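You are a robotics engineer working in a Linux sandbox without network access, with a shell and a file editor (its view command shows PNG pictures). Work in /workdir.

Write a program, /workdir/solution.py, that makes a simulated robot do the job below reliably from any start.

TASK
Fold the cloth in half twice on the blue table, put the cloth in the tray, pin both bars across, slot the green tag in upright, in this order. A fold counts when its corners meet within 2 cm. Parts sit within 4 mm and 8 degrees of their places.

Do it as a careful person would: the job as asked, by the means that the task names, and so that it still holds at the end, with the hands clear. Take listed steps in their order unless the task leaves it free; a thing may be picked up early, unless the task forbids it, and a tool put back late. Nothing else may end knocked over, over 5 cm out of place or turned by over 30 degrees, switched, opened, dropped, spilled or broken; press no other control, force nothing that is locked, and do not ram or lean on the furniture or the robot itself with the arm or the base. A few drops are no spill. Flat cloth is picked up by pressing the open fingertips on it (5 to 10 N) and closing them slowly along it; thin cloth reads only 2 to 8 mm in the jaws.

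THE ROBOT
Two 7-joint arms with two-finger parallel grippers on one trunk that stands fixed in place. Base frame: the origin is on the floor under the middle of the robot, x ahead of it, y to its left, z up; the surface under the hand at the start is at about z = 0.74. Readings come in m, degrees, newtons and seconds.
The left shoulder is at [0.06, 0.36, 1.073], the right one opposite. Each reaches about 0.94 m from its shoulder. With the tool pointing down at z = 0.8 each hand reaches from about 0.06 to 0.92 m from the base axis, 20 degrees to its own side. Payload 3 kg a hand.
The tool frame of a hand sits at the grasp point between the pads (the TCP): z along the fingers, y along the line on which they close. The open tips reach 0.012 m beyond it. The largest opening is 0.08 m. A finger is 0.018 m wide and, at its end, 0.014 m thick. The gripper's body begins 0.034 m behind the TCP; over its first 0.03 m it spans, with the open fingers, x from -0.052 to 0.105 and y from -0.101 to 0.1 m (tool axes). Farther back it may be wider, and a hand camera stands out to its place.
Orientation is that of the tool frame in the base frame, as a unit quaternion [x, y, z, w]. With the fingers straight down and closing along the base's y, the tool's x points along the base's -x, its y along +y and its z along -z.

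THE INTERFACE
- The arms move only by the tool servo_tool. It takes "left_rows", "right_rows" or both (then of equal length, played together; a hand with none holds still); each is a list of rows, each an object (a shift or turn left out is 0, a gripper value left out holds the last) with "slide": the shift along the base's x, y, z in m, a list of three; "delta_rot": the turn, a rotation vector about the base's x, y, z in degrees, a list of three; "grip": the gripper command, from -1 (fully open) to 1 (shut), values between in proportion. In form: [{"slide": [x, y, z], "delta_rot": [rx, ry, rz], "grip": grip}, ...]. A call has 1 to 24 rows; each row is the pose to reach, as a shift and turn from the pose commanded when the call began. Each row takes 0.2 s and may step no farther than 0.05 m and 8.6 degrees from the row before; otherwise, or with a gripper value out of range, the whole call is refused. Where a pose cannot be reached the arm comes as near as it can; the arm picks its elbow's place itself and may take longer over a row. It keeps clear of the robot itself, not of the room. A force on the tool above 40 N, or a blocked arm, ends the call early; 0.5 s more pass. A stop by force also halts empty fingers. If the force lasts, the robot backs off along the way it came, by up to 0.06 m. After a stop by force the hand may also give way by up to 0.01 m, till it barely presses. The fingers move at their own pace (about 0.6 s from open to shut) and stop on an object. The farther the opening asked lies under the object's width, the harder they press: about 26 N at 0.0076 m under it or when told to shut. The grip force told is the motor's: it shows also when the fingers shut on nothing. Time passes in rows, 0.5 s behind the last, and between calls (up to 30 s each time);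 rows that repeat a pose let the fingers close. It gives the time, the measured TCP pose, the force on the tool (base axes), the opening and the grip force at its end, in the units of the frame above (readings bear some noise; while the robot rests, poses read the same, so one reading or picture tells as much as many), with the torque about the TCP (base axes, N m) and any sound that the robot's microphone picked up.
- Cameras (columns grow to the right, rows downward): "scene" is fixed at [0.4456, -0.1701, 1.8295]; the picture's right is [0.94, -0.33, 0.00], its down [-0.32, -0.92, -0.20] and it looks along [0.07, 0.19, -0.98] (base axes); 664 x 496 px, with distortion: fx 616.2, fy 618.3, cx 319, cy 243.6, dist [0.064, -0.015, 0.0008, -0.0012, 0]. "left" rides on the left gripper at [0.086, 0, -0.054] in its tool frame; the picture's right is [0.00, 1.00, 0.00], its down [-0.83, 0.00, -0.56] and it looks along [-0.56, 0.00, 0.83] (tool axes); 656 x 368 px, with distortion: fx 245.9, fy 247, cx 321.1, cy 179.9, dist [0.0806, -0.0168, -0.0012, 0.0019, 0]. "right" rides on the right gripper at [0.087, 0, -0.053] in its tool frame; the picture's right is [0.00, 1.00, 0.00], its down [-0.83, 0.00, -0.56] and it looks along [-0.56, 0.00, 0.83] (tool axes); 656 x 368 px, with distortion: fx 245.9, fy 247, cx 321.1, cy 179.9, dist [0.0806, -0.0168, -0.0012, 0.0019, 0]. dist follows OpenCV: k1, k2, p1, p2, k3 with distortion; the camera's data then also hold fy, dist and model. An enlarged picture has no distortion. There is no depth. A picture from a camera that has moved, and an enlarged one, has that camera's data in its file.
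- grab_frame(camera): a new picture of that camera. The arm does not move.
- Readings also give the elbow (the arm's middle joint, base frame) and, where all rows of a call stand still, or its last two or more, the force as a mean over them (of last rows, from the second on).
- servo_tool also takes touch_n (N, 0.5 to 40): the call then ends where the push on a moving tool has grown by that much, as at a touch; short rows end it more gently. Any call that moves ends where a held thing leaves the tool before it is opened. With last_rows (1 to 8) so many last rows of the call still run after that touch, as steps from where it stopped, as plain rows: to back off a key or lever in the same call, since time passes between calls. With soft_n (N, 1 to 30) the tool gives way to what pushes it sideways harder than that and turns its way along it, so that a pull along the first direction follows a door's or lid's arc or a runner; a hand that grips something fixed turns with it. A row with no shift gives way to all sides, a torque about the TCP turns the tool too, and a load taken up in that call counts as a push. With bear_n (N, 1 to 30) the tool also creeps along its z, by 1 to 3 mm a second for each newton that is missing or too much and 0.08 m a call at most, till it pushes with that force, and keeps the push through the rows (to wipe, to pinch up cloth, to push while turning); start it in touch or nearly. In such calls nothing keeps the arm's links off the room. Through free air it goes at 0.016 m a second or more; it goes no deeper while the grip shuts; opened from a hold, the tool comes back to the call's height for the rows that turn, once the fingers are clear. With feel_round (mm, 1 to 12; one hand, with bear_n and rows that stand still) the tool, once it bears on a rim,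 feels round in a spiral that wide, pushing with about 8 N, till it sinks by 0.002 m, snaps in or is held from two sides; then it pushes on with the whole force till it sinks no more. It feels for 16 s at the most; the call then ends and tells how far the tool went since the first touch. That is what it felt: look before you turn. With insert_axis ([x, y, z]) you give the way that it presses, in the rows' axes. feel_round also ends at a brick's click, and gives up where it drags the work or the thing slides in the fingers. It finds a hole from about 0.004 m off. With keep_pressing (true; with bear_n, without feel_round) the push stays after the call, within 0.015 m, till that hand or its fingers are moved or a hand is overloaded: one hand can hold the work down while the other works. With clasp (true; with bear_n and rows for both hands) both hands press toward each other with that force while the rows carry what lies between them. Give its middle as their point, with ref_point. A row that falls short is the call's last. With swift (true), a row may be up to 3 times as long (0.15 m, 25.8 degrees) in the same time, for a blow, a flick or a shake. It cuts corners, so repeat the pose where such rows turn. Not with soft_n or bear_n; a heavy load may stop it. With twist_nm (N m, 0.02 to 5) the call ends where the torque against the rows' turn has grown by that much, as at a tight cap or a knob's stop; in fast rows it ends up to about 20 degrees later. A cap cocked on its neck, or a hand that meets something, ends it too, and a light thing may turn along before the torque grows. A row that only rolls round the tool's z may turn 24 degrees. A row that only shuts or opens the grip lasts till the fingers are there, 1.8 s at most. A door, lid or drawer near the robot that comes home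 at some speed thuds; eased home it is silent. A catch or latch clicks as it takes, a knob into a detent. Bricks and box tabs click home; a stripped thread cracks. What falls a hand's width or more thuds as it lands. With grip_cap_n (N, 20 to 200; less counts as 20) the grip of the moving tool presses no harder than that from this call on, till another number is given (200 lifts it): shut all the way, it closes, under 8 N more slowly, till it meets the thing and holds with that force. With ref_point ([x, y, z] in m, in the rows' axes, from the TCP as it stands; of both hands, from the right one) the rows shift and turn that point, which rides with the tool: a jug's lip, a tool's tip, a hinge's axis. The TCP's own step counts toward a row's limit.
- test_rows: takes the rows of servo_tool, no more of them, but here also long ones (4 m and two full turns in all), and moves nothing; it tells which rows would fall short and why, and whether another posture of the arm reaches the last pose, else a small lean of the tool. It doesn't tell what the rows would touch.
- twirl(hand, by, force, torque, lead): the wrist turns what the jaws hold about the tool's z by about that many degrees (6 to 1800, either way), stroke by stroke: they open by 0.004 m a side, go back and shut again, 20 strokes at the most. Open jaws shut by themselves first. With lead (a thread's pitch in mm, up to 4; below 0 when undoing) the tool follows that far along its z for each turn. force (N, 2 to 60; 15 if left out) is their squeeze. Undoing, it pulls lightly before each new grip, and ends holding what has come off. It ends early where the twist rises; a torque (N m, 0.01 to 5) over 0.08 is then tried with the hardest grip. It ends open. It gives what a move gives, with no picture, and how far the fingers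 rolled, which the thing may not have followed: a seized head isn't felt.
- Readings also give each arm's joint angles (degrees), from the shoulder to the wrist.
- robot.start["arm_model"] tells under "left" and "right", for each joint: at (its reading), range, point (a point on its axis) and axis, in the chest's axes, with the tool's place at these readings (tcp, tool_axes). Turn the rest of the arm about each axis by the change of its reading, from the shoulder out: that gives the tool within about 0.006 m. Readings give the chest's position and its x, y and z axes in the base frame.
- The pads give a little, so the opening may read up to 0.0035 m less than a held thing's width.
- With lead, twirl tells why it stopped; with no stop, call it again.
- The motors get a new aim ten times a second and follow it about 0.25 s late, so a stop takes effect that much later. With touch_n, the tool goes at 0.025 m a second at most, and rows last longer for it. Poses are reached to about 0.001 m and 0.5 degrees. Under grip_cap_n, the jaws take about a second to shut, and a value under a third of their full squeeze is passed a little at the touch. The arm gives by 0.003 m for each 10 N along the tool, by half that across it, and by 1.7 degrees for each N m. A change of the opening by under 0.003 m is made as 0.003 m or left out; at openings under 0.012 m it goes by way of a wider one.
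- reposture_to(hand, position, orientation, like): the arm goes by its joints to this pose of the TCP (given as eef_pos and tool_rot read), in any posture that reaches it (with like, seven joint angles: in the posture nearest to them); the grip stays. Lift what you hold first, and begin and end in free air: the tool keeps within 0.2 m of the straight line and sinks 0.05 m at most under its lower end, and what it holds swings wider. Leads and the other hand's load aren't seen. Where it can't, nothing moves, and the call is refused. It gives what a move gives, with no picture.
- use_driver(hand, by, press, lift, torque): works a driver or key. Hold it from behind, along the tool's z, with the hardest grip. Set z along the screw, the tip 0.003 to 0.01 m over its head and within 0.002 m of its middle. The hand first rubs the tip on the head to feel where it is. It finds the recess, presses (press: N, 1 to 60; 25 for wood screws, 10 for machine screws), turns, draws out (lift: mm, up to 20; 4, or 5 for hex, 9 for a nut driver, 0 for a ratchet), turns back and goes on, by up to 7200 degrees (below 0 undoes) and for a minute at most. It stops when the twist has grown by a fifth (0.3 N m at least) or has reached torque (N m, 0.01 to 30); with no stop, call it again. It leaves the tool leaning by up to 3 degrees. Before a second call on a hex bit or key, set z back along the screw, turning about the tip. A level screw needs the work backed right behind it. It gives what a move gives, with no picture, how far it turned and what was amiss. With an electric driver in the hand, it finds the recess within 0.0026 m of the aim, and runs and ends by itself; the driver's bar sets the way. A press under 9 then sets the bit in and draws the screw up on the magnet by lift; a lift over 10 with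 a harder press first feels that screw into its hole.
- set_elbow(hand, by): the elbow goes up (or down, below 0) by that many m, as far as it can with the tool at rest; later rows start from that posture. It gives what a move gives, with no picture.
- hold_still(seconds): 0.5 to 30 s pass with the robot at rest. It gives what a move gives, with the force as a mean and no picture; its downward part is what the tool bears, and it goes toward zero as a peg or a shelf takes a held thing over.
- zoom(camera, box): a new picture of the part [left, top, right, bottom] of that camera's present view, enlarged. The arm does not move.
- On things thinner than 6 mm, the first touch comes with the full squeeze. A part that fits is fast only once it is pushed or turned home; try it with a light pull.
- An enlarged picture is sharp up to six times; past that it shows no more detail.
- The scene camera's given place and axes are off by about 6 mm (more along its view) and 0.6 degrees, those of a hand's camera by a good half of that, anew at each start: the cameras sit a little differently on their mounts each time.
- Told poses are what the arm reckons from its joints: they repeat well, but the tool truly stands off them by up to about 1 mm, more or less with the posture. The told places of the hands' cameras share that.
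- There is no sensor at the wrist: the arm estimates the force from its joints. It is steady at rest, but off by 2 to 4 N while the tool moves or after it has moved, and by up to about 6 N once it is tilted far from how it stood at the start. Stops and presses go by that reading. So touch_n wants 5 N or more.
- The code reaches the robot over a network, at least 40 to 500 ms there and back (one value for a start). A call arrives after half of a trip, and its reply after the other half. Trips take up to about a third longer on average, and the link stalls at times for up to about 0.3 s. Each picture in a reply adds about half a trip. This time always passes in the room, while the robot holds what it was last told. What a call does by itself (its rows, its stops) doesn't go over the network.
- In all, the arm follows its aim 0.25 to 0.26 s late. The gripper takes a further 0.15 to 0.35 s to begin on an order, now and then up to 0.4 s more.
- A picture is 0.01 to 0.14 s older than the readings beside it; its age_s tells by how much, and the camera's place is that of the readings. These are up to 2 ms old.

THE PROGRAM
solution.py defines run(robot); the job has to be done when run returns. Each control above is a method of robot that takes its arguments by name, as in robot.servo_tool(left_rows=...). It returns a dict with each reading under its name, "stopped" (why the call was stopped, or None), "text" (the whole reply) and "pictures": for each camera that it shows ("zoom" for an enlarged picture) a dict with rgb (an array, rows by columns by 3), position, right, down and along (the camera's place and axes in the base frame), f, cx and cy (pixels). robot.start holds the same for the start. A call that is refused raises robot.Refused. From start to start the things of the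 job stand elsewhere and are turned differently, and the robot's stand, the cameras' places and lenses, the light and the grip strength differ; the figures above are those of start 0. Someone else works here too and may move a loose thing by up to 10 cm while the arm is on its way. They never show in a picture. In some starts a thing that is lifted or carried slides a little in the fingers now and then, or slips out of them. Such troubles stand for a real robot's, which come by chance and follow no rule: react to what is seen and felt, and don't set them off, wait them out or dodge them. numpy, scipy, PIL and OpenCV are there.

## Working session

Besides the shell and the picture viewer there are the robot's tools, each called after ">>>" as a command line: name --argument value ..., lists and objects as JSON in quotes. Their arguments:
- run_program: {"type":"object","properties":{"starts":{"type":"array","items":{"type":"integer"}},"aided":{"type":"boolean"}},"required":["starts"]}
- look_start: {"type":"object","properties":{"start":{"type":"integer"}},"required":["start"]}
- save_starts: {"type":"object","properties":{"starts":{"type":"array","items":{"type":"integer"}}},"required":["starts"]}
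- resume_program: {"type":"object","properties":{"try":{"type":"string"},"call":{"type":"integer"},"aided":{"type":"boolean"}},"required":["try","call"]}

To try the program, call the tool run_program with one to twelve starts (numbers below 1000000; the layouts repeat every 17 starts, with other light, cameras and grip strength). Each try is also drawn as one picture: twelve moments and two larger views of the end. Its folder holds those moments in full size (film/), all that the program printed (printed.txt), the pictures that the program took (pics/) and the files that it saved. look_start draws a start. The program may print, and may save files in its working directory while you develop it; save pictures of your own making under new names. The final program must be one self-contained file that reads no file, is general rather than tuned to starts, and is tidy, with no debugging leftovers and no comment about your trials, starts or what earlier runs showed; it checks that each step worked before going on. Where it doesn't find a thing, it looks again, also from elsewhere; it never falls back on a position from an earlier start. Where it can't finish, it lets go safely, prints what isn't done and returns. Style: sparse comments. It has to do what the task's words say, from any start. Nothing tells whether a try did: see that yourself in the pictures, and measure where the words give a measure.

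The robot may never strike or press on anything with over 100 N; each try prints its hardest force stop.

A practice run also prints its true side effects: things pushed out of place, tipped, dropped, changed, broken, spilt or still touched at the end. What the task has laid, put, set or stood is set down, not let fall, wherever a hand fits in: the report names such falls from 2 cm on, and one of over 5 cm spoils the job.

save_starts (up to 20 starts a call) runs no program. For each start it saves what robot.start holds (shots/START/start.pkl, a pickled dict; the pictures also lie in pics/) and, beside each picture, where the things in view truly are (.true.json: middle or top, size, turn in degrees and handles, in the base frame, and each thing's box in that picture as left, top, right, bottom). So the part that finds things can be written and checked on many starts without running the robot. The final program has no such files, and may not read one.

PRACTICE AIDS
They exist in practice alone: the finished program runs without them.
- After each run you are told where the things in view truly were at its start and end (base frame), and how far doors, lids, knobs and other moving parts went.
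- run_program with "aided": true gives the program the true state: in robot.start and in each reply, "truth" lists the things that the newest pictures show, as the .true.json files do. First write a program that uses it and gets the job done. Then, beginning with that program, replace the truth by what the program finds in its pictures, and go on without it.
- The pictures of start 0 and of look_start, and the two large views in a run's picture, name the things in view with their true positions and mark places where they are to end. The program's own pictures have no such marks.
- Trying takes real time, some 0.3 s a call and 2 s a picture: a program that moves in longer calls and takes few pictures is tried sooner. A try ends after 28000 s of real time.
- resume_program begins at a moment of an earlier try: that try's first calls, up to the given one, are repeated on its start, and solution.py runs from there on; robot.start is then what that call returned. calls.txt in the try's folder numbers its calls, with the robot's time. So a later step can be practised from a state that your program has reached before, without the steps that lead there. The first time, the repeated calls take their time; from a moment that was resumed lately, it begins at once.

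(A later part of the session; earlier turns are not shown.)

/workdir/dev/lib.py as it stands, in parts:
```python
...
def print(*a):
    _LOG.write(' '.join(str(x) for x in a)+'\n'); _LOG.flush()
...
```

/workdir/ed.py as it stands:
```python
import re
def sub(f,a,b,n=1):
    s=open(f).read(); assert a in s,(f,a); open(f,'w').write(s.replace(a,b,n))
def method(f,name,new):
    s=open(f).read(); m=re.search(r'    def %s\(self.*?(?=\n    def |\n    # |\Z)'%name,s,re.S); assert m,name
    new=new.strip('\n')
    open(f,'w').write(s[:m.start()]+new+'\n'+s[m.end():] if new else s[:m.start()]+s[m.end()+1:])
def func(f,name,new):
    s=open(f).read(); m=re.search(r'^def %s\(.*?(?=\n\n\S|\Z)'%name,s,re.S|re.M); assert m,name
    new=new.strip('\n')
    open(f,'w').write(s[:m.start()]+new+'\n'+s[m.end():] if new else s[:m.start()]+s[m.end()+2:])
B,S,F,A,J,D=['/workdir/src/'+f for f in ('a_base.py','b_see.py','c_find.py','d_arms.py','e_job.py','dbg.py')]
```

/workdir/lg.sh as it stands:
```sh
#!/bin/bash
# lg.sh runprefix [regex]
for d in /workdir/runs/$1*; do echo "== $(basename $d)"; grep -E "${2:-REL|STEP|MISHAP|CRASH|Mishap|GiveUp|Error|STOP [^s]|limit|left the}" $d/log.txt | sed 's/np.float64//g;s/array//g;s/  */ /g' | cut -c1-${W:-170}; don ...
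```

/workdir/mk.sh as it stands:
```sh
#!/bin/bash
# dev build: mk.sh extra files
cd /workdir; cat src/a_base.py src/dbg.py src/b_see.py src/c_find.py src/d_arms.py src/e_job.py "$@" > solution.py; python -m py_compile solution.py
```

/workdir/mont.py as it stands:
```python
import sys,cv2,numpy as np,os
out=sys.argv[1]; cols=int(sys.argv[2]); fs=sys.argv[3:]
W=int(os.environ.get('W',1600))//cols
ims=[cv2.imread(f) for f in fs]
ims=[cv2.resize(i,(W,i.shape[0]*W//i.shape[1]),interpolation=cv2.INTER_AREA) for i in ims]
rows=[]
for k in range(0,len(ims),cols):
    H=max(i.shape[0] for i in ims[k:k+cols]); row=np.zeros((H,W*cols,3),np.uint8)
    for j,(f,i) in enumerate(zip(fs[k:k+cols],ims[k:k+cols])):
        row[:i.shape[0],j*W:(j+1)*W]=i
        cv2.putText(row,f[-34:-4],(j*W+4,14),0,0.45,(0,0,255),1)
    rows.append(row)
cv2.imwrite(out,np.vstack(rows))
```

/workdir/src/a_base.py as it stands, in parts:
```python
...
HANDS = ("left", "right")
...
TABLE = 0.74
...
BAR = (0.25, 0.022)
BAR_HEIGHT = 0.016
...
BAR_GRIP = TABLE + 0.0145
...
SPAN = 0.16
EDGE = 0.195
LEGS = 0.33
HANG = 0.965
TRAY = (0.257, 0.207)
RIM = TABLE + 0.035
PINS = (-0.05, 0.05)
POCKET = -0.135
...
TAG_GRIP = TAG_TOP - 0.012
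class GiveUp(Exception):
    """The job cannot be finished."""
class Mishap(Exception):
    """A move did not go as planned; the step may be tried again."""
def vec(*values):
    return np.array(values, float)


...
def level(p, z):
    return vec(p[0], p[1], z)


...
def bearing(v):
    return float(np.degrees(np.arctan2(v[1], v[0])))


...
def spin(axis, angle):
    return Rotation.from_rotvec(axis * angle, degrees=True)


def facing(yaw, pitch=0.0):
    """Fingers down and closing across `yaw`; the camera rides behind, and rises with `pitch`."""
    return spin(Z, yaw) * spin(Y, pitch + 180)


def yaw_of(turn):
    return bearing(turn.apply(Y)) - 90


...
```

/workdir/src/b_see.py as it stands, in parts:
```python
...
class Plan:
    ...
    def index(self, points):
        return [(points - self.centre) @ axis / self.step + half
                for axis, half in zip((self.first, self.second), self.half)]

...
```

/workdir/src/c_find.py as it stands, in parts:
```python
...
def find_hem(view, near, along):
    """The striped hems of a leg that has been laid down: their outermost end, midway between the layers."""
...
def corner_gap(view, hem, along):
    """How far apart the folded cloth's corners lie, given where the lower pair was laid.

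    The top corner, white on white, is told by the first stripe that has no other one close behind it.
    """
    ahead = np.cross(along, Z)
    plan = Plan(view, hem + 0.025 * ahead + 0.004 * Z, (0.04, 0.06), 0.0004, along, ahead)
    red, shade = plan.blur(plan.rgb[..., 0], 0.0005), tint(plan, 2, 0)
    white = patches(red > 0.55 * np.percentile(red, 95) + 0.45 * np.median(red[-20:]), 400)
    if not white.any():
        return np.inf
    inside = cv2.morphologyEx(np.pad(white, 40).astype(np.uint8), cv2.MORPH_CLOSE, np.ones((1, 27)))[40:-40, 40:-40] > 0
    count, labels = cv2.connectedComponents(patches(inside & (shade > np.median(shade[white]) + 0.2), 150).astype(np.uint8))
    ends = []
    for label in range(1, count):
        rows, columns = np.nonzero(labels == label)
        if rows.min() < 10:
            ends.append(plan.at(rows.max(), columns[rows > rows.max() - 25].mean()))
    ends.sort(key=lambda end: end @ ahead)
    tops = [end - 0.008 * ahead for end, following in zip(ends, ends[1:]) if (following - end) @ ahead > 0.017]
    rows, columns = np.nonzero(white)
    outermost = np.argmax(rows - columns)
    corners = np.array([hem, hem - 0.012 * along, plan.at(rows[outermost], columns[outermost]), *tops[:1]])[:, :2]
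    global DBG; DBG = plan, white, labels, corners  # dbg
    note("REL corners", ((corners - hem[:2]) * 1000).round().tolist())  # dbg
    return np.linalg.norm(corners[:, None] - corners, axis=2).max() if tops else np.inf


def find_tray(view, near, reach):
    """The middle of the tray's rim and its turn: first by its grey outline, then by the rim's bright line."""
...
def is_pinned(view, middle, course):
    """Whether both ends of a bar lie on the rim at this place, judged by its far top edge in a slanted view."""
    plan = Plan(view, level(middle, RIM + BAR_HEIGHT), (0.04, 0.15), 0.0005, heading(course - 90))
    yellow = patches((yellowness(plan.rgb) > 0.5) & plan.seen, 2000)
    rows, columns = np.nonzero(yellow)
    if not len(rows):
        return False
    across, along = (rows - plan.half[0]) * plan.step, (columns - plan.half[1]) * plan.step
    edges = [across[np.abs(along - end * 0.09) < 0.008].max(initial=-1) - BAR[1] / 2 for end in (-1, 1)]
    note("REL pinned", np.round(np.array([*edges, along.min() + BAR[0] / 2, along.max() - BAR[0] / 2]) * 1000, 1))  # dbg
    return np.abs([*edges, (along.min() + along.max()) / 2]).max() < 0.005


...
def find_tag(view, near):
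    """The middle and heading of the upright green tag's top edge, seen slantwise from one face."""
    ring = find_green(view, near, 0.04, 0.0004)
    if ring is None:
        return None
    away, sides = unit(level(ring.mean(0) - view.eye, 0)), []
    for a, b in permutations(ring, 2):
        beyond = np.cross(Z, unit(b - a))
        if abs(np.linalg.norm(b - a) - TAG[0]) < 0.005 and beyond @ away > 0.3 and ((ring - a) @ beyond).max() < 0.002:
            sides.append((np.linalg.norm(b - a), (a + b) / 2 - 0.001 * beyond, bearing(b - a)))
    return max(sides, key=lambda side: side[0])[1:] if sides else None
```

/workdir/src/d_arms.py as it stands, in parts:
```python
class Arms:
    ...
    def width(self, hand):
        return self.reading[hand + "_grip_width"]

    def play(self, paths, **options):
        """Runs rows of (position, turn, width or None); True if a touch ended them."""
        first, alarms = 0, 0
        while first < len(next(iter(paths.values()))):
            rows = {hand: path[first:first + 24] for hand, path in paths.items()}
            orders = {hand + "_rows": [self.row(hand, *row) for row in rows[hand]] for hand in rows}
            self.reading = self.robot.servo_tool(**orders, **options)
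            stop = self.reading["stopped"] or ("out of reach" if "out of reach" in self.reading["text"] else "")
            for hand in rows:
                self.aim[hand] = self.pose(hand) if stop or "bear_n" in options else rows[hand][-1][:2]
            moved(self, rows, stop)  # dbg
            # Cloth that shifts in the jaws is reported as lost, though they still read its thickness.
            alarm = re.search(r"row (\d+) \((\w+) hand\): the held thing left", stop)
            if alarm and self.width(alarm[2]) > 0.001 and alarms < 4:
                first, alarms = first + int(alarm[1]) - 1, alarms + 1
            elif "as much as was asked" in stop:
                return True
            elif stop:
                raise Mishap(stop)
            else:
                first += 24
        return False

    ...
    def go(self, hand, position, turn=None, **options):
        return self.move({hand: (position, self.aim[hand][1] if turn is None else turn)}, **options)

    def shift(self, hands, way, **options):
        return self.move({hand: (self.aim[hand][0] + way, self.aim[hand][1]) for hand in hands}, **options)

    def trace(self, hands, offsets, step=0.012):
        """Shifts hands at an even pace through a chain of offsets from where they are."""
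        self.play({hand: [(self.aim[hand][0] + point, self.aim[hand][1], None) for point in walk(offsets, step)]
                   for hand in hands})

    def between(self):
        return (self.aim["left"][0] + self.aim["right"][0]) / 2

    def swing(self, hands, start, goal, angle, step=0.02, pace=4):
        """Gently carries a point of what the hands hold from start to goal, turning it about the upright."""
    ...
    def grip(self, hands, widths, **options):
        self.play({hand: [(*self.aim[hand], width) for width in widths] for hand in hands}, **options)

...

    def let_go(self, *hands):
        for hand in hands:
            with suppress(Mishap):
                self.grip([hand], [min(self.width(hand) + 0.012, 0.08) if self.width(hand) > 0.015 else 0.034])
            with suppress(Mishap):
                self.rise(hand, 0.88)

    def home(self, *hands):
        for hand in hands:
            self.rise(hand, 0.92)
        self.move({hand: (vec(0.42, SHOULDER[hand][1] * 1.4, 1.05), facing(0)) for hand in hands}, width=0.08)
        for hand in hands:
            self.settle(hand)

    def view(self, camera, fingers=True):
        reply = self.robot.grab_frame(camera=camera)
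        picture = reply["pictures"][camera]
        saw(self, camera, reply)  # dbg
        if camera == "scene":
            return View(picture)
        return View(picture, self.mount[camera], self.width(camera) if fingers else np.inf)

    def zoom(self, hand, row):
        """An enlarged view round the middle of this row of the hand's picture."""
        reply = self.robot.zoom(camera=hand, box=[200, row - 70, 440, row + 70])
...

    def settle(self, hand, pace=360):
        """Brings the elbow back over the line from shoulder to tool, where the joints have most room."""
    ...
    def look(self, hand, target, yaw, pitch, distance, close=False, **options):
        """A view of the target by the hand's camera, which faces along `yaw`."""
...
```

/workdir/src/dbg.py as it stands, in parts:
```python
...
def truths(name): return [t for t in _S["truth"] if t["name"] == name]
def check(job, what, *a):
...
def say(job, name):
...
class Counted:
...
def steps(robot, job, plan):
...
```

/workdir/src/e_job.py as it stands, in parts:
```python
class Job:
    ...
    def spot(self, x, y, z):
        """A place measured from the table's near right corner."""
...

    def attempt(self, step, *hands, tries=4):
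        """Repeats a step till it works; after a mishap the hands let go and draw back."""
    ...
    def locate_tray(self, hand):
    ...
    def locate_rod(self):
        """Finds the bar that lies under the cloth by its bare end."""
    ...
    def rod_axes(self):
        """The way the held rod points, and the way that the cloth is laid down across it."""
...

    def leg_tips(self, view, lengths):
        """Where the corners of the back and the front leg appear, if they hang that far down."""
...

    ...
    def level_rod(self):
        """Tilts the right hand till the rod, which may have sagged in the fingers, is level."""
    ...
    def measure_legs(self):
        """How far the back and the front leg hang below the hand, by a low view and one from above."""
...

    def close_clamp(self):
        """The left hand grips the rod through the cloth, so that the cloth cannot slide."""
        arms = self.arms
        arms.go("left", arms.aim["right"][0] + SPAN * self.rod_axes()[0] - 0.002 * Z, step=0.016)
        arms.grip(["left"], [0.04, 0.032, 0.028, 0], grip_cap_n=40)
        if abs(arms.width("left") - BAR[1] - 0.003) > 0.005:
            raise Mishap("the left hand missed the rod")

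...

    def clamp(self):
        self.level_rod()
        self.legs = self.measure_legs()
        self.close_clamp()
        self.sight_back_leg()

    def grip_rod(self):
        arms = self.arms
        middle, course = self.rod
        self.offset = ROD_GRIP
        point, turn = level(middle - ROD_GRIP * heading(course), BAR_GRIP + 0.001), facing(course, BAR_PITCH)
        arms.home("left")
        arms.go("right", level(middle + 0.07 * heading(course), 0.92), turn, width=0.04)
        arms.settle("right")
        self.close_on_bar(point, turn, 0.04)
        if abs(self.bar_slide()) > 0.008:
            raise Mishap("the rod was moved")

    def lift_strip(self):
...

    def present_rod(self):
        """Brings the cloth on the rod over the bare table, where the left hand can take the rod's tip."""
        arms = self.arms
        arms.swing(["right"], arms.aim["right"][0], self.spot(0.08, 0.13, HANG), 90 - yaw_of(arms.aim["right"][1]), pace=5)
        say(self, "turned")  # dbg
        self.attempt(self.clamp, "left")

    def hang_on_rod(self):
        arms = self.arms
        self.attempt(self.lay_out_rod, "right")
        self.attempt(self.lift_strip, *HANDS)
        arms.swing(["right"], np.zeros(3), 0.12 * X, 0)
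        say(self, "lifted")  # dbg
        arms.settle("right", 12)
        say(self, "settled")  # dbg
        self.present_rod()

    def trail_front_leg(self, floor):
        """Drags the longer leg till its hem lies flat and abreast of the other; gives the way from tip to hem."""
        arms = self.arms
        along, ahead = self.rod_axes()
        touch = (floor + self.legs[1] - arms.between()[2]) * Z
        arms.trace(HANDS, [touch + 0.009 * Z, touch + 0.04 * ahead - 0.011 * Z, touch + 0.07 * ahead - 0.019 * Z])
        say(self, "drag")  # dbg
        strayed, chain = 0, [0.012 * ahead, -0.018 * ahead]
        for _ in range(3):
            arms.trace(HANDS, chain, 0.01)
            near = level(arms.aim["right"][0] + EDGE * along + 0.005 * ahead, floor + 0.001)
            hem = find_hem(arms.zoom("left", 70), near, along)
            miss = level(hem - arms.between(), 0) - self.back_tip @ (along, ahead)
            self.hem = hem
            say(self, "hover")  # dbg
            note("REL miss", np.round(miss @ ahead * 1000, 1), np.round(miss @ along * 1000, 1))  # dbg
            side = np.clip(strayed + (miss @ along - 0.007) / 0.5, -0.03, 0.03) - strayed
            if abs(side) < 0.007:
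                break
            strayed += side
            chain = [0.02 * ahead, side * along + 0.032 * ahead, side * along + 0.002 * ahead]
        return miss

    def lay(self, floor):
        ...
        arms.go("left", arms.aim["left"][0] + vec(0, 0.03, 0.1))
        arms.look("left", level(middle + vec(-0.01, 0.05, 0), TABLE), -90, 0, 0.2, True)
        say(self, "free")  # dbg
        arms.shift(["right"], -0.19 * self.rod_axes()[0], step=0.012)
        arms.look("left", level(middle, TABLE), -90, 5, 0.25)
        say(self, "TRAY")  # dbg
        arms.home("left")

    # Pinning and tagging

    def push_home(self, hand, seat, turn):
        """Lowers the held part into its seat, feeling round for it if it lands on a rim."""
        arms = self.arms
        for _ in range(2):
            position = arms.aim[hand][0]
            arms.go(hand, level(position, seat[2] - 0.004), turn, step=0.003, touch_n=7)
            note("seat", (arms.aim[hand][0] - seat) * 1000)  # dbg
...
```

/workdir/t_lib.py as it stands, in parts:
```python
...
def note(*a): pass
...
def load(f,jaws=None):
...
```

```bash
cd /workdir; cat > dev/x2.py <<'E'


def run(robot):
    job = Job(robot); arms = job.arms
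    try:
        arms.home(*HANDS); arms.view("scene")
        t = [t for t in truths("tray") if "top" in t][0]; g = truths("green tag")[0]
        pocket = level(vec(*t["top"]) + POCKET * X, TAG_GRIP - 0.001); stand = level(g["centre"], TAG_GRIP)
        hand = "right"; turn = facing(90); here, there = stand, pocket
        arms.go(hand, here + 0.06 * Z, turn, width=0.03)
        for n in range(10):
            arms.go(hand, level(here, TAG_GRIP), step=0.02)
            arms.grip([hand], [0.012, 0])
            arms.shift([hand], 0.07 * Z, step=0.012)
            arms.go(hand, level(there, TAG_GRIP + 0.07), turn)
            arms.go(hand, level(there, TAG_GRIP + 0.04), step=0.015, rest=1)
            if n < 2: arms.view(hand)
            check(job, "held", hand)
            note("REL pushed", job.push_home(hand, there, turn))
            arms.grip([hand], [0.024, 0.024])
            arms.shift([hand], 0.03 * Z)
            note("REL tag", [(t["centre"], t["yaw"], t["tilt"]) for t in truths("green tag")])
            here, there = there, here
    except Exception:
        import traceback; note("CRASH", traceback.format_exc()[-300:].replace("\n", " | "))
        arms.view(hand); arms.home(hand); arms.view("scene")
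E
./mk.sh dev/x2.py
```

```text
(no output)
```

>>> run_program --starts '[2,6]' --aided true

```text
start 2: the program ran to its end; ended at 156 s after 77 calls; force stops 0; side effects: none; picture: runs/087_start2/film.png
truly, at the start (base frame, m): cloth middle [0.58, -0.229, 0.741], its own corners [[0.445, -0.042, 0.741], [0.446, -0.402, 0.742], [0.706, -0.411, 0.741], [0.705, -0.051, 0.741]], 100% lying open; blue table top [0.699, 0.215, 0.74], turned -90.0 degrees; tray top [0.595, 0.115, 0.744], turned -90.0 degrees; keeper bar middle [0.741, -0.248, 0.748], turned -88.0 degrees; keeper bar middle [0.829, -0.295, 0.748], turned 100.0 degrees; green tag middle [0.755, -0.07, 0.78], turned -90.0 degrees; brown mailer front wall middle [0.477, 0.61, 0.741], turned to 0.0 degrees (shut 90.0, open 0.0); brown mailer right front ear middle [0.478, 0.482, 0.741], turned to -0.0 degrees (shut 90.0, open 0.0); brown mailer middle [0.57, 0.61, 0.741], turned -90.0 degrees; brown mailer left front ear middle [0.478, 0.739, 0.741], turned to -0.0 degrees (shut 90.0, open 0.0); brown mailer right outer wall middle [0.57, 0.478, 0.741], turned to 0.0 degrees (shut 90.0, open 0.0); brown mailer right wall top middle [0.57, 0.445, 0.741], turned to 0.0 degrees (shut 90.0, open 0.0); brown mailer left outer wall middle [0.57, 0.743, 0.741], turned to 0.0 degrees (shut 90.0, open 0.0); brown mailer right inner wall middle [0.57, 0.414, 0.741], turned to 0.0 degrees (shut 90.0, open 0.0); brown mailer back wall middle [0.663, 0.61, 0.741], turned to -0.0 degrees (shut 90.0, open 0.0); brown mailer left wall top middle [0.57, 0.775, 0.741], turned to 0.0 degrees (shut 90.0, open 0.0)
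truly, at the end (base frame, m): cloth middle [0.58, -0.23, 0.741], its own corners [[0.447, -0.042, 0.741], [0.446, -0.402, 0.742], [0.706, -0.411, 0.741], [0.692, -0.086, 0.745]], 100% lying open; blue table top [0.699, 0.215, 0.74], turned -90.0 degrees; tray top [0.596, 0.117, 0.744], turned -89.0 degrees; keeper bar middle [0.741, -0.248, 0.748], turned -88.0 degrees; keeper bar middle [0.829, -0.295, 0.748], turned 100.0 degrees; green tag middle [0.698, -0.063, 0.745], turned -85.0 degrees; brown mailer right front ear middle [0.478, 0.482, 0.741], turned to -0.0 degrees (shut 90.0, open 0.0); brown mailer front wall middle [0.477, 0.61, 0.741], turned to 0.0 degrees (shut 90.0, open 0.0); brown mailer right outer wall middle [0.57, 0.478, 0.741], turned to 0.0 degrees (shut 90.0, open 0.0); brown mailer right wall top middle [0.57, 0.445, 0.741], turned to 0.0 degrees (shut 90.0, open 0.0); brown mailer right inner wall middle [0.57, 0.414, 0.741], turned to 0.0 degrees (shut 90.0, open 0.0); brown mailer middle [0.57, 0.61, 0.741], turned -90.0 degrees; binding roll middle [0.51, 0.315, 0.756], turned 90.0 degrees; brown mailer left front ear middle [0.478, 0.739, 0.741], turned to -0.0 degrees (shut 90.0, open 0.0); brown mailer right back ear middle [0.662, 0.482, 0.741], turned to 0.0 degrees (shut 90.0, open 0.0); brown mailer back wall middle [0.663, 0.61, 0.741], turned to -0.0 degrees (shut 90.0, open 0.0)
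truly, parts that move: brown mailer front wall turns from 90 (shut) to 0 (open) degrees: 0 at the start, 0 to 0 on the way, 0 at the end; brown mailer right front ear turns from 90 (shut) to 0 (open) degrees: -0 at the start, -0 to -0 on the way, -0 at the end; brown mailer left front ear turns from 90 (shut) to 0 (open) degrees: -0 at the start, -0 to -0 on the way, -0 at the end; brown mailer right outer wall turns from 90 (shut) to 0 (open) degrees: 0 at the start, 0 to 0 on the way, 0 at the end; brown mailer right wall top turns from 90 (shut) to 0 (open) degrees: 0 at the start, 0 to 0 on the way, 0 at the end; brown mailer left outer wall turns from 90 (shut) to 0 (open) degrees: 0 at the start, 0 to 0 on the way, 0 at the end; brown mailer right inner wall turns from 90 (shut) to 0 (open) degrees: 0 at the start, 0 to 0 on the way, 0 at the end; brown mailer back wall turns from 90 (shut) to 0 (open) degrees: -0 at the start, -0 to -0 on the way, -0 at the end

start 6: the program ran to its end; ended at 154 s after 87 calls; force stops 0; side effects: none; picture: runs/087_start6/film.png
truly, at the start (base frame, m): cloth middle [0.506, -0.116, 0.741], its own corners [[0.37, 0.07, 0.741], [0.373, -0.29, 0.742], [0.633, -0.297, 0.741], [0.63, 0.062, 0.741]], 100% lying open; blue table top [0.649, 0.315, 0.74], turned -90.0 degrees; tray top [0.545, 0.215, 0.744], turned -90.0 degrees; keeper bar middle [0.694, -0.161, 0.748], turned -91.0 degrees; keeper bar middle [0.815, -0.198, 0.748], turned -94.0 degrees; green tag middle [0.705, 0.03, 0.78], turned -90.0 degrees; tray middle [0.539, 0.215, 0.767], turned -90.0 degrees; red tag middle [0.765, 0.03, 0.78], turned -90.0 degrees; binding roll middle [0.46, 0.415, 0.756], turned 90.0 degrees; swatch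 pad middle [0.6, 0.415, 0.752], turned -180.0 degrees; leaflet middle [0.843, 0.325, 0.873], turned -90.0 degrees
truly, at the end (base frame, m): cloth middle [0.506, -0.116, 0.741], its own corners [[0.37, 0.07, 0.741], [0.373, -0.29, 0.742], [0.633, -0.297, 0.741], [0.63, 0.062, 0.741]], 100% lying open; blue table top [0.649, 0.315, 0.74], turned -90.0 degrees; tray top [0.545, 0.215, 0.744], turned -90.0 degrees; keeper bar middle [0.694, -0.161, 0.748], turned -91.0 degrees; keeper bar middle [0.815, -0.198, 0.748], turned -94.0 degrees; green tag middle [0.705, 0.032, 0.78], turned -90.0 degrees; red tag middle [0.765, 0.03, 0.78], turned -90.0 degrees; label roll middle [0.89, -0.055, 0.76], turned 90.0 degrees; label roll middle [0.898, -0.13, 0.76], turned 90.0 degrees; tray middle [0.539, 0.215, 0.767], turned -90.0 degrees; label roll middle [0.89, -0.205, 0.76], turned 90.0 degrees; binding roll middle [0.46, 0.415, 0.756], turned 90.0 degrees; brown mailer right front ear middle [0.428, 0.582, 0.741], turned to -0.0 degrees (shut 90.0, open 0.0); leaflet middle [0.843, 0.325, 0.873], turned -90.0 degrees; brown mailer right inner wall middle [0.52, 0.514, 0.741], turned to 0.0 degrees (shut 90.0, open 0.0); brown mailer right wall top middle [0.52, 0.545, 0.741], turned to 0.0 degrees (shut 90.0, open 0.0)
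truly, parts that move: brown mailer right front ear turns from 90 (shut) to 0 (open) degrees: -0 at the start, -0 to -0 on the way, -0 at the end; brown mailer right inner wall turns from 90 (shut) to 0 (open) degrees: 0 at the start, 0 to 0 on the way, 0 at the end; brown mailer right wall top turns from 90 (shut) to 0 (open) degrees: 0 at the start, 0 to 0 on the way, 0 at the end; brown mailer right outer wall turns from 90 (shut) to 0 (open) degrees: 0 at the start, 0 to 0 on the way, 0 at the end; brown mailer front wall turns from 90 (shut) to 0 (open) degrees: 0 at the start, 0 to 0 on the way, 0 at the end; brown mailer right back ear turns from 90 (shut) to 0 (open) degrees: 0 at the start, 0 to 0 on the way, 0 at the end
```

```bash
cd /workdir; W=130 ./lg.sh 087 "HELD|seat|REL tag|CRASH|left the"
```

```text
== 087_start2
 17.9 HELD green tag [ 1.3 -0.3 -23.2] yaw 0.2 tilt 0 [0.785, 0.855]
 22.9 seat [ 0.6 -0.5 0.6]
 25.7 REL tag [([0.459, 0.115, 0.779], -90.0, 0)]
 35.5 HELD green tag [ 0.2 0.5 -23.9] yaw -0.0 tilt 0 [0.784, 0.854]
 40.3 seat [0.1 0.7 1.3]
 43.0 REL tag [([0.755, -0.069, 0.78], -90.0, 0)]
 52.7 HELD green tag [ 1.1 0.4 -23.5] yaw 0.2 tilt 0 [0.784, 0.855]
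 57.2 seat [-0.1 0.1 0. ]
 60.0 REL tag [([0.459, 0.116, 0.779], -90.0, 0)]
 69.2 HELD green tag [ 0.5 0.4 -23.7] yaw -0.1 tilt 0 [0.784, 0.854]
 73.4 seat [-0.3 -0.4 0.6]
 76.2 REL tag [([0.755, -0.07, 0.78], -90.0, 0)]
 85.9 HELD green tag [ 0.8 -0.2 -23.1] yaw -0.1 tilt 0 [0.785, 0.855]
 90.1 seat [ 0. -0.1 -0.2]
 92.9 REL tag [([0.46, 0.116, 0.779], -90.0, 0)]
 102.7 HELD green tag [ 0.7 -0.3 -24. ] yaw -0.2 tilt 0 [0.784, 0.854]
 106.8 seat [0.5 0. 0.9]
 109.6 REL tag [([0.754, -0.069, 0.78], -90.0, 0)]
 118.8 HELD green tag [ 1. 0.2 -22.5] yaw -0.0 tilt 0 [0.785, 0.855]
 123.0 seat [-0.4 0.3 -0.5]
 125.9 REL tag [([0.459, 0.116, 0.779], -90.0, 0)]
 135.4 HELD green tag [ 1.4 0.2 -24.2] yaw 0.2 tilt 0 [0.784, 0.854]
 139.7 seat [0.3 0. 1.2]
 142.3 REL tag [([0.755, -0.069, 0.78], -90.0, 0)]
 149.3 mv r [644.8 -1.6 872.3] w0.0 F[ 2 0 -1] J[ 18 38 16 94 -13 49 -51] STOP stopped in row 4 (right hand): the held thing left 
 149.3 CRASH }, **options) | ^^^^^^^^^^^^^^^^^^^^^^^^^^^^^^^^^^^^^^^^^^^^^^^^^^^^^^^^^^^^^^^^^^^^^^^^^^^^^ | File "solution.py", l
== 087_start6
 17.9 HELD green tag [ 0.1 0.1 -22.9] yaw -0.2 tilt 0 [0.785, 0.855]
 22.2 seat [0.2 0.8 0. ]
 24.4 REL tag [([0.41, 0.216, 0.779], -90.0, 0)]
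 32.5 HELD green tag [ 2.1 0.5 -24. ] yaw 0.2 tilt 0 [0.784, 0.854]
 36.5 seat [ 0.4 -0.9 1. ]
 38.7 REL tag [([0.705, 0.031, 0.78], -90.0, 0)]
 46.7 HELD green tag [ 0.6 0.4 -23.6] yaw -0.1 tilt 0 [0.784, 0.854]
 50.6 seat [-1. 0.1 0.1]
 52.6 REL tag [([0.408, 0.216, 0.779], -90.0, 0)]
 60.8 HELD green tag [ 0.9 0.4 -24.4] yaw 0.2 tilt 0 [0.784, 0.855]
 64.8 seat [ 1.5 -0.1 1. ]
 67.2 REL tag [([0.704, 0.031, 0.78], -90.0, 0)]
 75.3 HELD green tag [ 0.2 0.2 -22.4] yaw -0.2 tilt 0 [0.785, 0.855]
 79.2 seat [-1.1 0. -0.3]
 81.5 REL tag [([0.409, 0.216, 0.779], -90.0, 0)]
 89.6 HELD green tag [ 0.3 0.4 -24.1] yaw 0.2 tilt 0 [0.784, 0.854]
 93.6 seat [0.4 0.3 0.6]
 96.0 REL tag [([0.705, 0.031, 0.78], -90.0, 0)]
 104.2 HELD green tag [ 0.6 0.5 -22. ] yaw -0.2 tilt 0 [0.785, 0.856]
 108.1 seat [-0.4 -0.5 -0.3]
 110.1 REL tag [([0.409, 0.215, 0.779], -90.0, 0)]
 118.2 HELD green tag [ 0.3 0. -23.4] yaw 0.2 tilt 0 [0.784, 0.854]
 122.1 seat [0.6 1.1 0.8]
 124.4 REL tag [([0.704, 0.031, 0.78], -90.0, 0)]
 132.7 HELD green tag [ 1.7 0.2 -22.8] yaw -0.3 tilt 0 [0.785, 0.855]
 136.6 seat [-0.4 -1.4 0. ]
 139.1 REL tag [([0.409, 0.216, 0.779], -90.0, 0)]
 147.4 HELD green tag [ 1.1 0.8 -23.8] yaw 0.3 tilt 0 [0.784, 0.854]
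 151.2 seat [0.3 1.1 0.3]
 153.7 REL tag [([0.705, 0.032, 0.78], -90.0, 0)]
```

```bash
cd /workdir; ls runs/087_start2/*.png; python3 - <<'E'
import pickle
p=pickle.load(open('runs/087_start2/004_r.pkl','rb'))
for t in p['truth']:
    if 'tag' in t['name']: print(t)
p=pickle.load(open('runs/087_start2/001_s.pkl','rb'))
for t in p['truth']:
    if 'tag' in t['name']: print(t)
E
W=1500 python3 mont.py view/a.png 2 runs/087_start2/00[234]_r.png $(ls runs/083_start6/05[15]_[lr].png | head -2) runs/083_start6/036_l.png
```

```text
runs/087_start2/001_s.png
runs/087_start2/002_r.png
runs/087_start2/003_r.png
runs/087_start2/004_r.png
runs/087_start2/005_s.png
runs/087_start2/film.png
{'name': 'green tag', 'centre': [0.698, -0.063, 0.745], 'size': [0.05, 0.004, 0.07], 'yaw': -85.0, 'tilt': 90, 'foot_top_z': [0.74, 0.75]}
{'name': 'red tag', 'centre': [0.815, -0.07, 0.78], 'size': [0.05, 0.004, 0.07], 'yaw': -90.0, 'tilt': 0, 'foot_top_z': [0.745, 0.815]}
{'name': 'green tag', 'centre': [0.755, -0.07, 0.78], 'size': [0.05, 0.004, 0.07], 'yaw': -90.0, 'tilt': 0, 'foot_top_z': [0.745, 0.815]}
```

View /workdir/view/a.png

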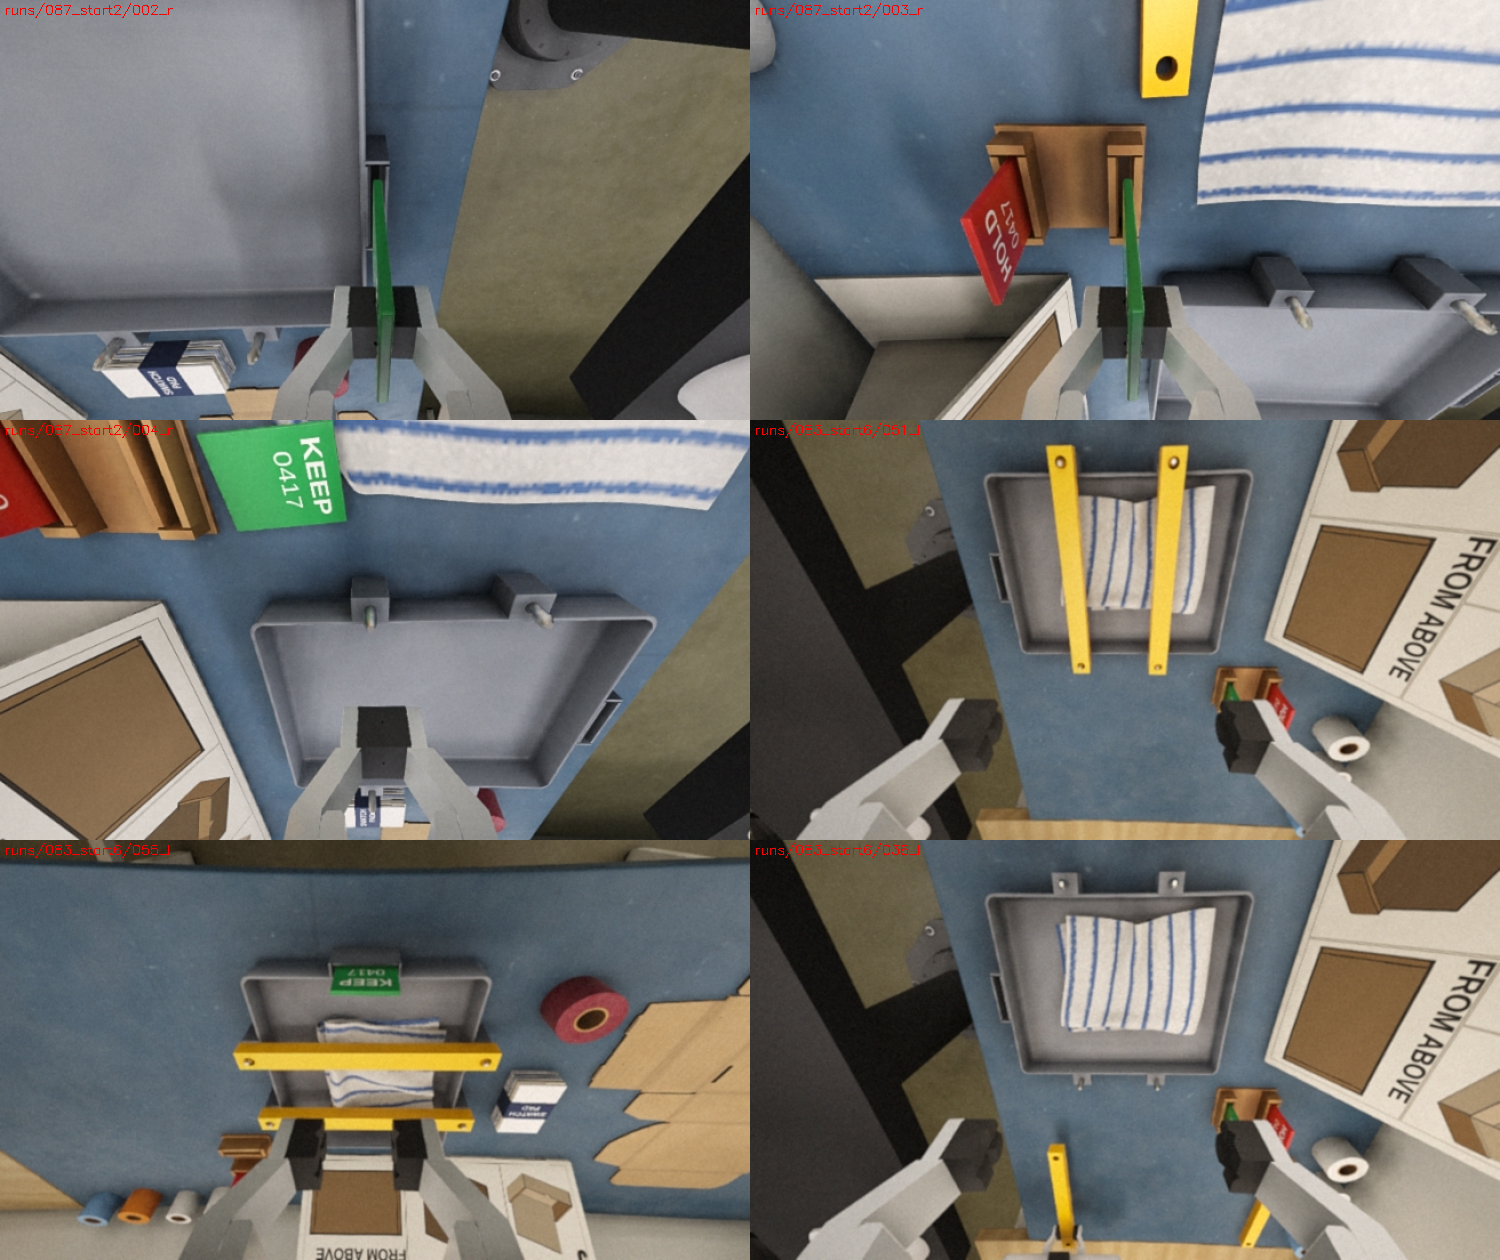

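```bash
cd /workdir; cat > p.py <<'E'
from ed import *
sub(F,"@ ahead > 0.017]","@ ahead > 0.0195]")
sub(F,"hem - 0.012 * along,","hem - 0.014 * along - 0.002 * ahead,")
sub(F,"max(initial=-1) - BAR[1] / 2 for end","max(initial=-1) - BAR[1] / 2 - 0.002 for end")
method(A,'let_go','''
    def let_go(self, *hands):
        """Sets down what the hands hold, and lifts them off it."""
        held = [hand for hand in hands if self.holds(hand)]
        drop = min((self.aim[hand][0][2] - BAR_GRIP for hand in held), default=0)
        if drop > 0.005:
            with suppress(Mishap):
                self.shift(held, -drop * Z, step=0.005, touch_n=8)
        for hand in hands:
            with suppress(Mishap):
                self.grip([hand], [np.clip(self.width(hand) + 0.012, 0.034, 0.08)] * 2)
            with suppress(Mishap):
                self.rise(hand, 0.88)
''')
sub(A,'''    def play(self''','''    def holds(self, hand):
        return self.reading[hand + "_grip_force"] > 5 and self.width(hand) > 0.001

    def play(self''')
s=open(J).read()
a=s.index("    def close_clamp(self):"); b=s.index("    def grip_rod(self):")
s=s[:a]+'''    def clamp(self):
        """Levels the rod and measures the cloth on it; then the left hand grips the rod through the cloth."""
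        arms = self.arms
        along, ahead = self.rod_axes()
        arms.grip(["left"], [0.06])
        arms.rise("left", arms.aim["right"][0][2] + 0.03)
        self.level_rod()
        self.legs = self.measure_legs()
        arms.shift(["left"], -0.032 * Z, step=0.016)
        arms.grip(["left"], [0.04, 0.032, 0.028, 0], grip_cap_n=40)
        if abs(arms.width("left") - BAR[1] - 0.003) > 0.005:
            raise Mishap("the left hand missed the rod")
        tip = self.leg_tips(arms.zoom("left", 70), self.legs)[0] - arms.between()
        self.back_tip = vec(tip @ along, tip @ ahead)
        say(self, "C")  # dbg
        note("REL back", np.round((self.back_tip + (SPAN / 2, 0)) * 1000, 1))  # dbg

'''+s[b:]
a=s.index("    def present_rod(self):"); b=s.index("    # Pinning and tagging")
s=s[:a]+'''    def present_rod(self):
        """Brings the cloth on the rod over the bare table, where the left hand takes the rod's tip."""
        position, turn = self.arms.aim["right"]
        self.arms.swing(["right"], position, self.spot(0.09, 0.13, position[2]), 90 - yaw_of(turn), pace=5)
        say(self, "turned")  # dbg
        self.attempt(self.clamp)

    def hang_on_rod(self):
        self.attempt(self.lay_out_rod, "right")
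        self.attempt(self.lift_strip, *HANDS)
        self.arms.swing(["right"], np.zeros(3), 0.12 * X, 0)
        self.arms.settle("right", 12)
        self.present_rod()

    def trail_front_leg(self, floor):
        """Drags the longer leg till its hem lies flat and abreast of the other's; gives the hem's outer end."""
        arms = self.arms
        along, ahead = self.rod_axes()
        touch = (floor + self.legs[1] - arms.between()[2]) * Z
        arms.trace(HANDS, [touch + 0.009 * Z, touch + 0.04 * ahead - 0.011 * Z, touch + 0.07 * ahead - 0.019 * Z])
        say(self, "drag")  # dbg
        strayed, chain = 0, [0.012 * ahead, -0.018 * ahead]
        for _ in range(3):
            arms.trace(HANDS, chain, 0.01)
            near = level(arms.aim["right"][0] + EDGE * along + 0.005 * ahead, floor + 0.001)
            hem = find_hem(arms.zoom("left", 70), near, along)
            miss = (hem - arms.between()) @ along - self.back_tip[0] - 0.007
            say(self, "hover")  # dbg
            note("REL miss", np.round(((hem - arms.between()) @ ahead - self.back_tip[1]) * 1000, 1), np.round(miss * 1000, 1))  # dbg
            side = np.clip(strayed + 2 * miss, -0.03, 0.03) - strayed
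            if abs(side) < 0.007:
                break
            strayed += side
            chain = [0.02 * ahead, side * along + 0.03 * ahead, side * along]
        return hem

    def lay(self, floor):
        """Lays the hanging cloth down, the shorter leg's corners on those of the longer one; gives their place."""
        arms, ahead = self.arms, self.rod_axes()[1]
        hem = self.trail_front_leg(floor)
        over = ((hem - arms.between()) @ ahead - self.back_tip[1] - 0.009) * ahead
        height = arms.between()[2]
        land = over + (floor + self.legs[0] - height) * Z
        end = level(land + (self.legs[0] - 0.085) * ahead, TABLE + 0.072 - height)
        arms.trace(HANDS, [over, land, land + 0.015 * (ahead - Z), end])
        say(self, "laid")  # dbg
        return hem

    def check_corners(self, hem):
        """The left hand lets go and looks down on the corners; gives how far apart they lie."""
        arms = self.arms
        along, ahead = self.rod_axes()
        arms.grip(["left"], [0.05])
        arms.rise("left", 0.86)
        view = arms.look("left", hem + 0.015 * ahead, bearing(-along), 0, 0.2, True)
        note("HEM", hem.tolist())  # dbg
        say(self, "free")  # dbg
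        note("REL estimate", round(corner_gap(view, hem, along) * 1000, 1))  # dbg
        return corner_gap(view, hem, along)

    def fold_on_table(self):
        arms = self.arms
        arms.swing(HANDS, np.zeros(3), -0.06 * X, 0)
        hem = self.lay(TABLE)
        arms.trace(HANDS, [vec(0.008, 0, -0.03), vec(0.01, 0, -0.049)])
        return hem

    def take_up_again(self):
        """Draws the rod into the end of the fold and lifts the cloth; the rod's roll lets one leg hang longer."""
        arms = self.arms
        if not arms.holds("right"):
            self.locate_rod()
            self.grip_rod()
        self.locate_tray("left")
        arms.home("left")
        position, turn = arms.aim["right"]
        along, ahead = self.rod_axes()
        self.rod = level(position + self.offset * along + 0.04 * ahead, TABLE + BAR_HEIGHT), bearing(along)
        arms.go("right", level(position + 0.056 * ahead, TABLE + 0.025), spin(along, 27) * turn, step=0.006)
        say(self, "pushed")  # dbg
        arms.trace(["right"], [x * ahead + z * Z for x, z in ((0.01, 0.025), (-0.03, 0.085), (-0.09, 0.155), (-0.13, 0.195))])
        arms.go("right", level(arms.aim["right"][0] - 0.02 * ahead, HANG), turn, step=0.015)

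    def lay_in_tray(self):
        arms = self.arms
        middle, yaw = self.tray
        goal = level(middle + spin(Z, yaw).apply(vec(-0.12, 0.065 - EDGE, 0)), HANG + 0.02)
        arms.swing(HANDS, arms.aim["right"][0], goal, yaw + 90 - yaw_of(arms.aim["right"][1]))
        note("REL tray now", (lambda t: t and ((t[0] - middle) * 1000, t[1] - yaw))(find_tray(arms.view("left"), middle, 0.13)))  # dbg
        hem = self.lay(TABLE + 0.004)
        note("REL rod in tray", np.round((arms.aim["right"][0] - middle) * 1000))  # dbg
        arms.shift(HANDS, 0.006 * self.rod_axes()[1] - 0.018 * Z, step=0.005, touch_n=8)
        return hem

    def lift_from_tray(self):
        arms, ahead = self.arms, self.rod_axes()[1]
        arms.home("left")
        rise = (HANG + 0.02 - arms.aim["right"][0][2]) * Z
        arms.trace(["right"], [0.4 * rise - 0.02 * ahead, 0.75 * rise - 0.07 * ahead, rise - 0.09 * ahead])

    def fold_and_stow(self):
        """Makes the second fold on the table and moves the cloth into the tray, again if the corners do not meet."""
        for margin in (0.0025, 0.0025, 0.0015, 0.001, 0.0005, 0):
            folded = self.check_corners(self.fold_on_table()) < MEET
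            self.attempt(self.take_up_again, "right")
            if folded:
                self.present_rod()
                hem = self.lay_in_tray()
                if self.check_corners(hem) < MEET - margin:
                    break
                self.lift_from_tray()
            self.present_rod()
        else:
            raise GiveUp("the cloth's corners do not meet")
        self.arms.shift(["right"], -0.19 * self.rod_axes()[0], step=0.012)
        if self.check_corners(hem) > MEET + 0.006:
            raise GiveUp("the fold came apart as the bar was drawn out")
        self.arms.home("left")

'''+s[b:]
open(J,'w').write(s)
sub(B,"HANG = 0.965\n","HANG = 0.965\nMEET = 0.02\n")
E
python3 p.py; cat > dev/r3.py <<'E'


def run(robot):
    robot = Counted(robot); job = Job(robot); arms = job.arms
    A = lambda n, *h: (n, lambda: job.attempt(getattr(job, n), *h))
    P = lambda n: (n, getattr(job, n))
    try:
        steps(robot, job, [P("prepare"), A("fold_lengthwise", *HANDS), P("hang_on_rod"), P("fold_and_stow")])
    except Exception:
        import traceback; note("CRASH", traceback.format_exc()[-500:].replace("\n", " | "))
E
./mk.sh dev/r3.py
```

```text
(no output)
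```

>>> run_program --starts '[4,7]' --aided true

```text
start 4: the program ran to its end; ended at 225 s after 126 calls; force stops 0; side effects: ks bar is still touched; picture: runs/088_start4/film.png
truly, at the start (base frame, m): cloth middle [0.523, -0.036, 0.741], its own corners [[0.398, 0.158, 0.741], [0.38, -0.202, 0.742], [0.639, -0.224, 0.741], [0.657, 0.135, 0.741]], 100% lying open; blue table top [0.649, 0.415, 0.74], turned -90.0 degrees; tray top [0.545, 0.315, 0.744], turned -90.0 degrees; keeper bar middle [0.705, -0.045, 0.748], turned -92.0 degrees; keeper bar middle [0.76, -0.064, 0.748], turned -92.0 degrees; green tag middle [0.705, 0.13, 0.78], turned -90.0 degrees; tray middle [0.539, 0.315, 0.767], turned -90.0 degrees; swatch pad middle [0.6, 0.515, 0.752], turned -180.0 degrees; binding roll middle [0.46, 0.515, 0.756], turned 90.0 degrees; leaflet middle [0.843, 0.425, 0.873], turned -90.0 degrees; red tag middle [0.765, 0.13, 0.78], turned -90.0 degrees; brown mailer right inner wall middle [0.52, 0.614, 0.741], turned to 0.0 degrees (shut 90.0, open 0.0); brown mailer right wall top middle [0.52, 0.645, 0.741], turned to 0.0 degrees (shut 90.0, open 0.0); brown mailer right outer wall middle [0.52, 0.678, 0.741], turned to 0.0 degrees (shut 90.0, open 0.0); brown mailer right back ear middle [0.611, 0.682, 0.741], turned to 0.0 degrees (shut 90.0, open 0.0); label roll middle [0.898, -0.18, 0.76], turned 90.0 degrees
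truly, at the end (base frame, m): cloth middle [0.42, 0.061, 0.756], its own corners [[0.41, 0.026, 0.741], [0.448, 0.01, 0.742], [0.469, 0.038, 0.743], [0.418, 0.049, 0.741]], 28% lying open; blue table top [0.649, 0.415, 0.74], turned -90.0 degrees; tray top [0.545, 0.315, 0.744], turned -90.0 degrees; keeper bar middle [0.438, -0.034, 0.957], turned -90.0 degrees; keeper bar middle [0.76, -0.064, 0.748], turned -92.0 degrees; green tag middle [0.705, 0.13, 0.78], turned -90.0 degrees; tray middle [0.539, 0.315, 0.767], turned -90.0 degrees; red tag middle [0.765, 0.13, 0.78], turned -90.0 degrees
truly, parts that move: brown mailer right inner wall turns from 90 (shut) to 0 (open) degrees: 0 at the start, 0 to 0 on the way, 0 at the end; brown mailer right wall top turns from 90 (shut) to 0 (open) degrees: 0 at the start, 0 to 0 on the way, 0 at the end; brown mailer right outer wall turns from 90 (shut) to 0 (open) degrees: 0 at the start, 0 to 0 on the way, 0 at the end; brown mailer right back ear turns from 90 (shut) to 0 (open) degrees: 0 at the start, 0 to 0 on the way, 0 at the end; brown mailer right front ear turns from 90 (shut) to 0 (open) degrees: -0 at the start, -0 to -0 on the way, -0 at the end

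start 7: the program ran to its end; ended at 470 s after 258 calls; force stops 0; side effects: ks bar is still touched; picture: runs/088_start7/film.png
truly, at the start (base frame, m): cloth middle [0.512, -0.065, 0.741], its own corners [[0.366, 0.113, 0.741], [0.389, -0.246, 0.742], [0.649, -0.239, 0.741], [0.626, 0.12, 0.741]], 100% lying open; blue table top [0.649, 0.365, 0.74], turned -90.0 degrees; tray top [0.545, 0.265, 0.744], turned -90.0 degrees; keeper bar middle [0.821, -0.1, 0.748], turned -89.0 degrees; keeper bar middle [0.696, -0.148, 0.748], turned -88.0 degrees; green tag middle [0.705, 0.08, 0.78], turned -90.0 degrees; tray middle [0.539, 0.265, 0.767], turned -90.0 degrees; binding roll middle [0.46, 0.465, 0.756], turned 90.0 degrees; swatch pad middle [0.6, 0.465, 0.752], turned -180.0 degrees; red tag middle [0.765, 0.08, 0.78], turned -90.0 degrees; leaflet middle [0.843, 0.375, 0.873], turned -90.0 degrees
truly, at the end (base frame, m): cloth middle [0.424, 0.026, 0.756], its own corners [[0.404, 0.019, 0.741], [0.422, -0.035, 0.742], [0.427, -0.023, 0.741], [0.398, 0.036, 0.741]], 26% lying open; blue table top [0.649, 0.365, 0.74], turned -90.0 degrees; tray top [0.545, 0.265, 0.744], turned -90.0 degrees; keeper bar middle [0.821, -0.1, 0.748], turned -89.0 degrees; keeper bar middle [0.44, -0.086, 0.973], turned -90.0 degrees; green tag middle [0.705, 0.08, 0.78], turned -90.0 degrees; tray middle [0.539, 0.265, 0.767], turned -90.0 degrees; red tag middle [0.765, 0.08, 0.78], turned -90.0 degrees
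truly, parts that move: brown mailer right inner wall turns from 90 (shut) to 0 (open) degrees: 0 at the start, 0 to 0 on the way, 0 at the end; brown mailer right front ear turns from 90 (shut) to 0 (open) degrees: -0 at the start, -0 to -0 on the way, -0 at the end; brown mailer right wall top turns from 90 (shut) to 0 (open) degrees: 0 at the start, 0 to 0 on the way, 0 at the end; brown mailer right outer wall turns from 90 (shut) to 0 (open) degrees: 0 at the start, 0 to 0 on the way, 0 at the end; brown mailer right back ear turns from 90 (shut) to 0 (open) degrees: 0 at the start, 0 to 0 on the way, 0 at the end; brown mailer front wall turns from 90 (shut) to 0 (open) degrees: 0 at the start, 0 to 0 on the way, 0 at the end
```

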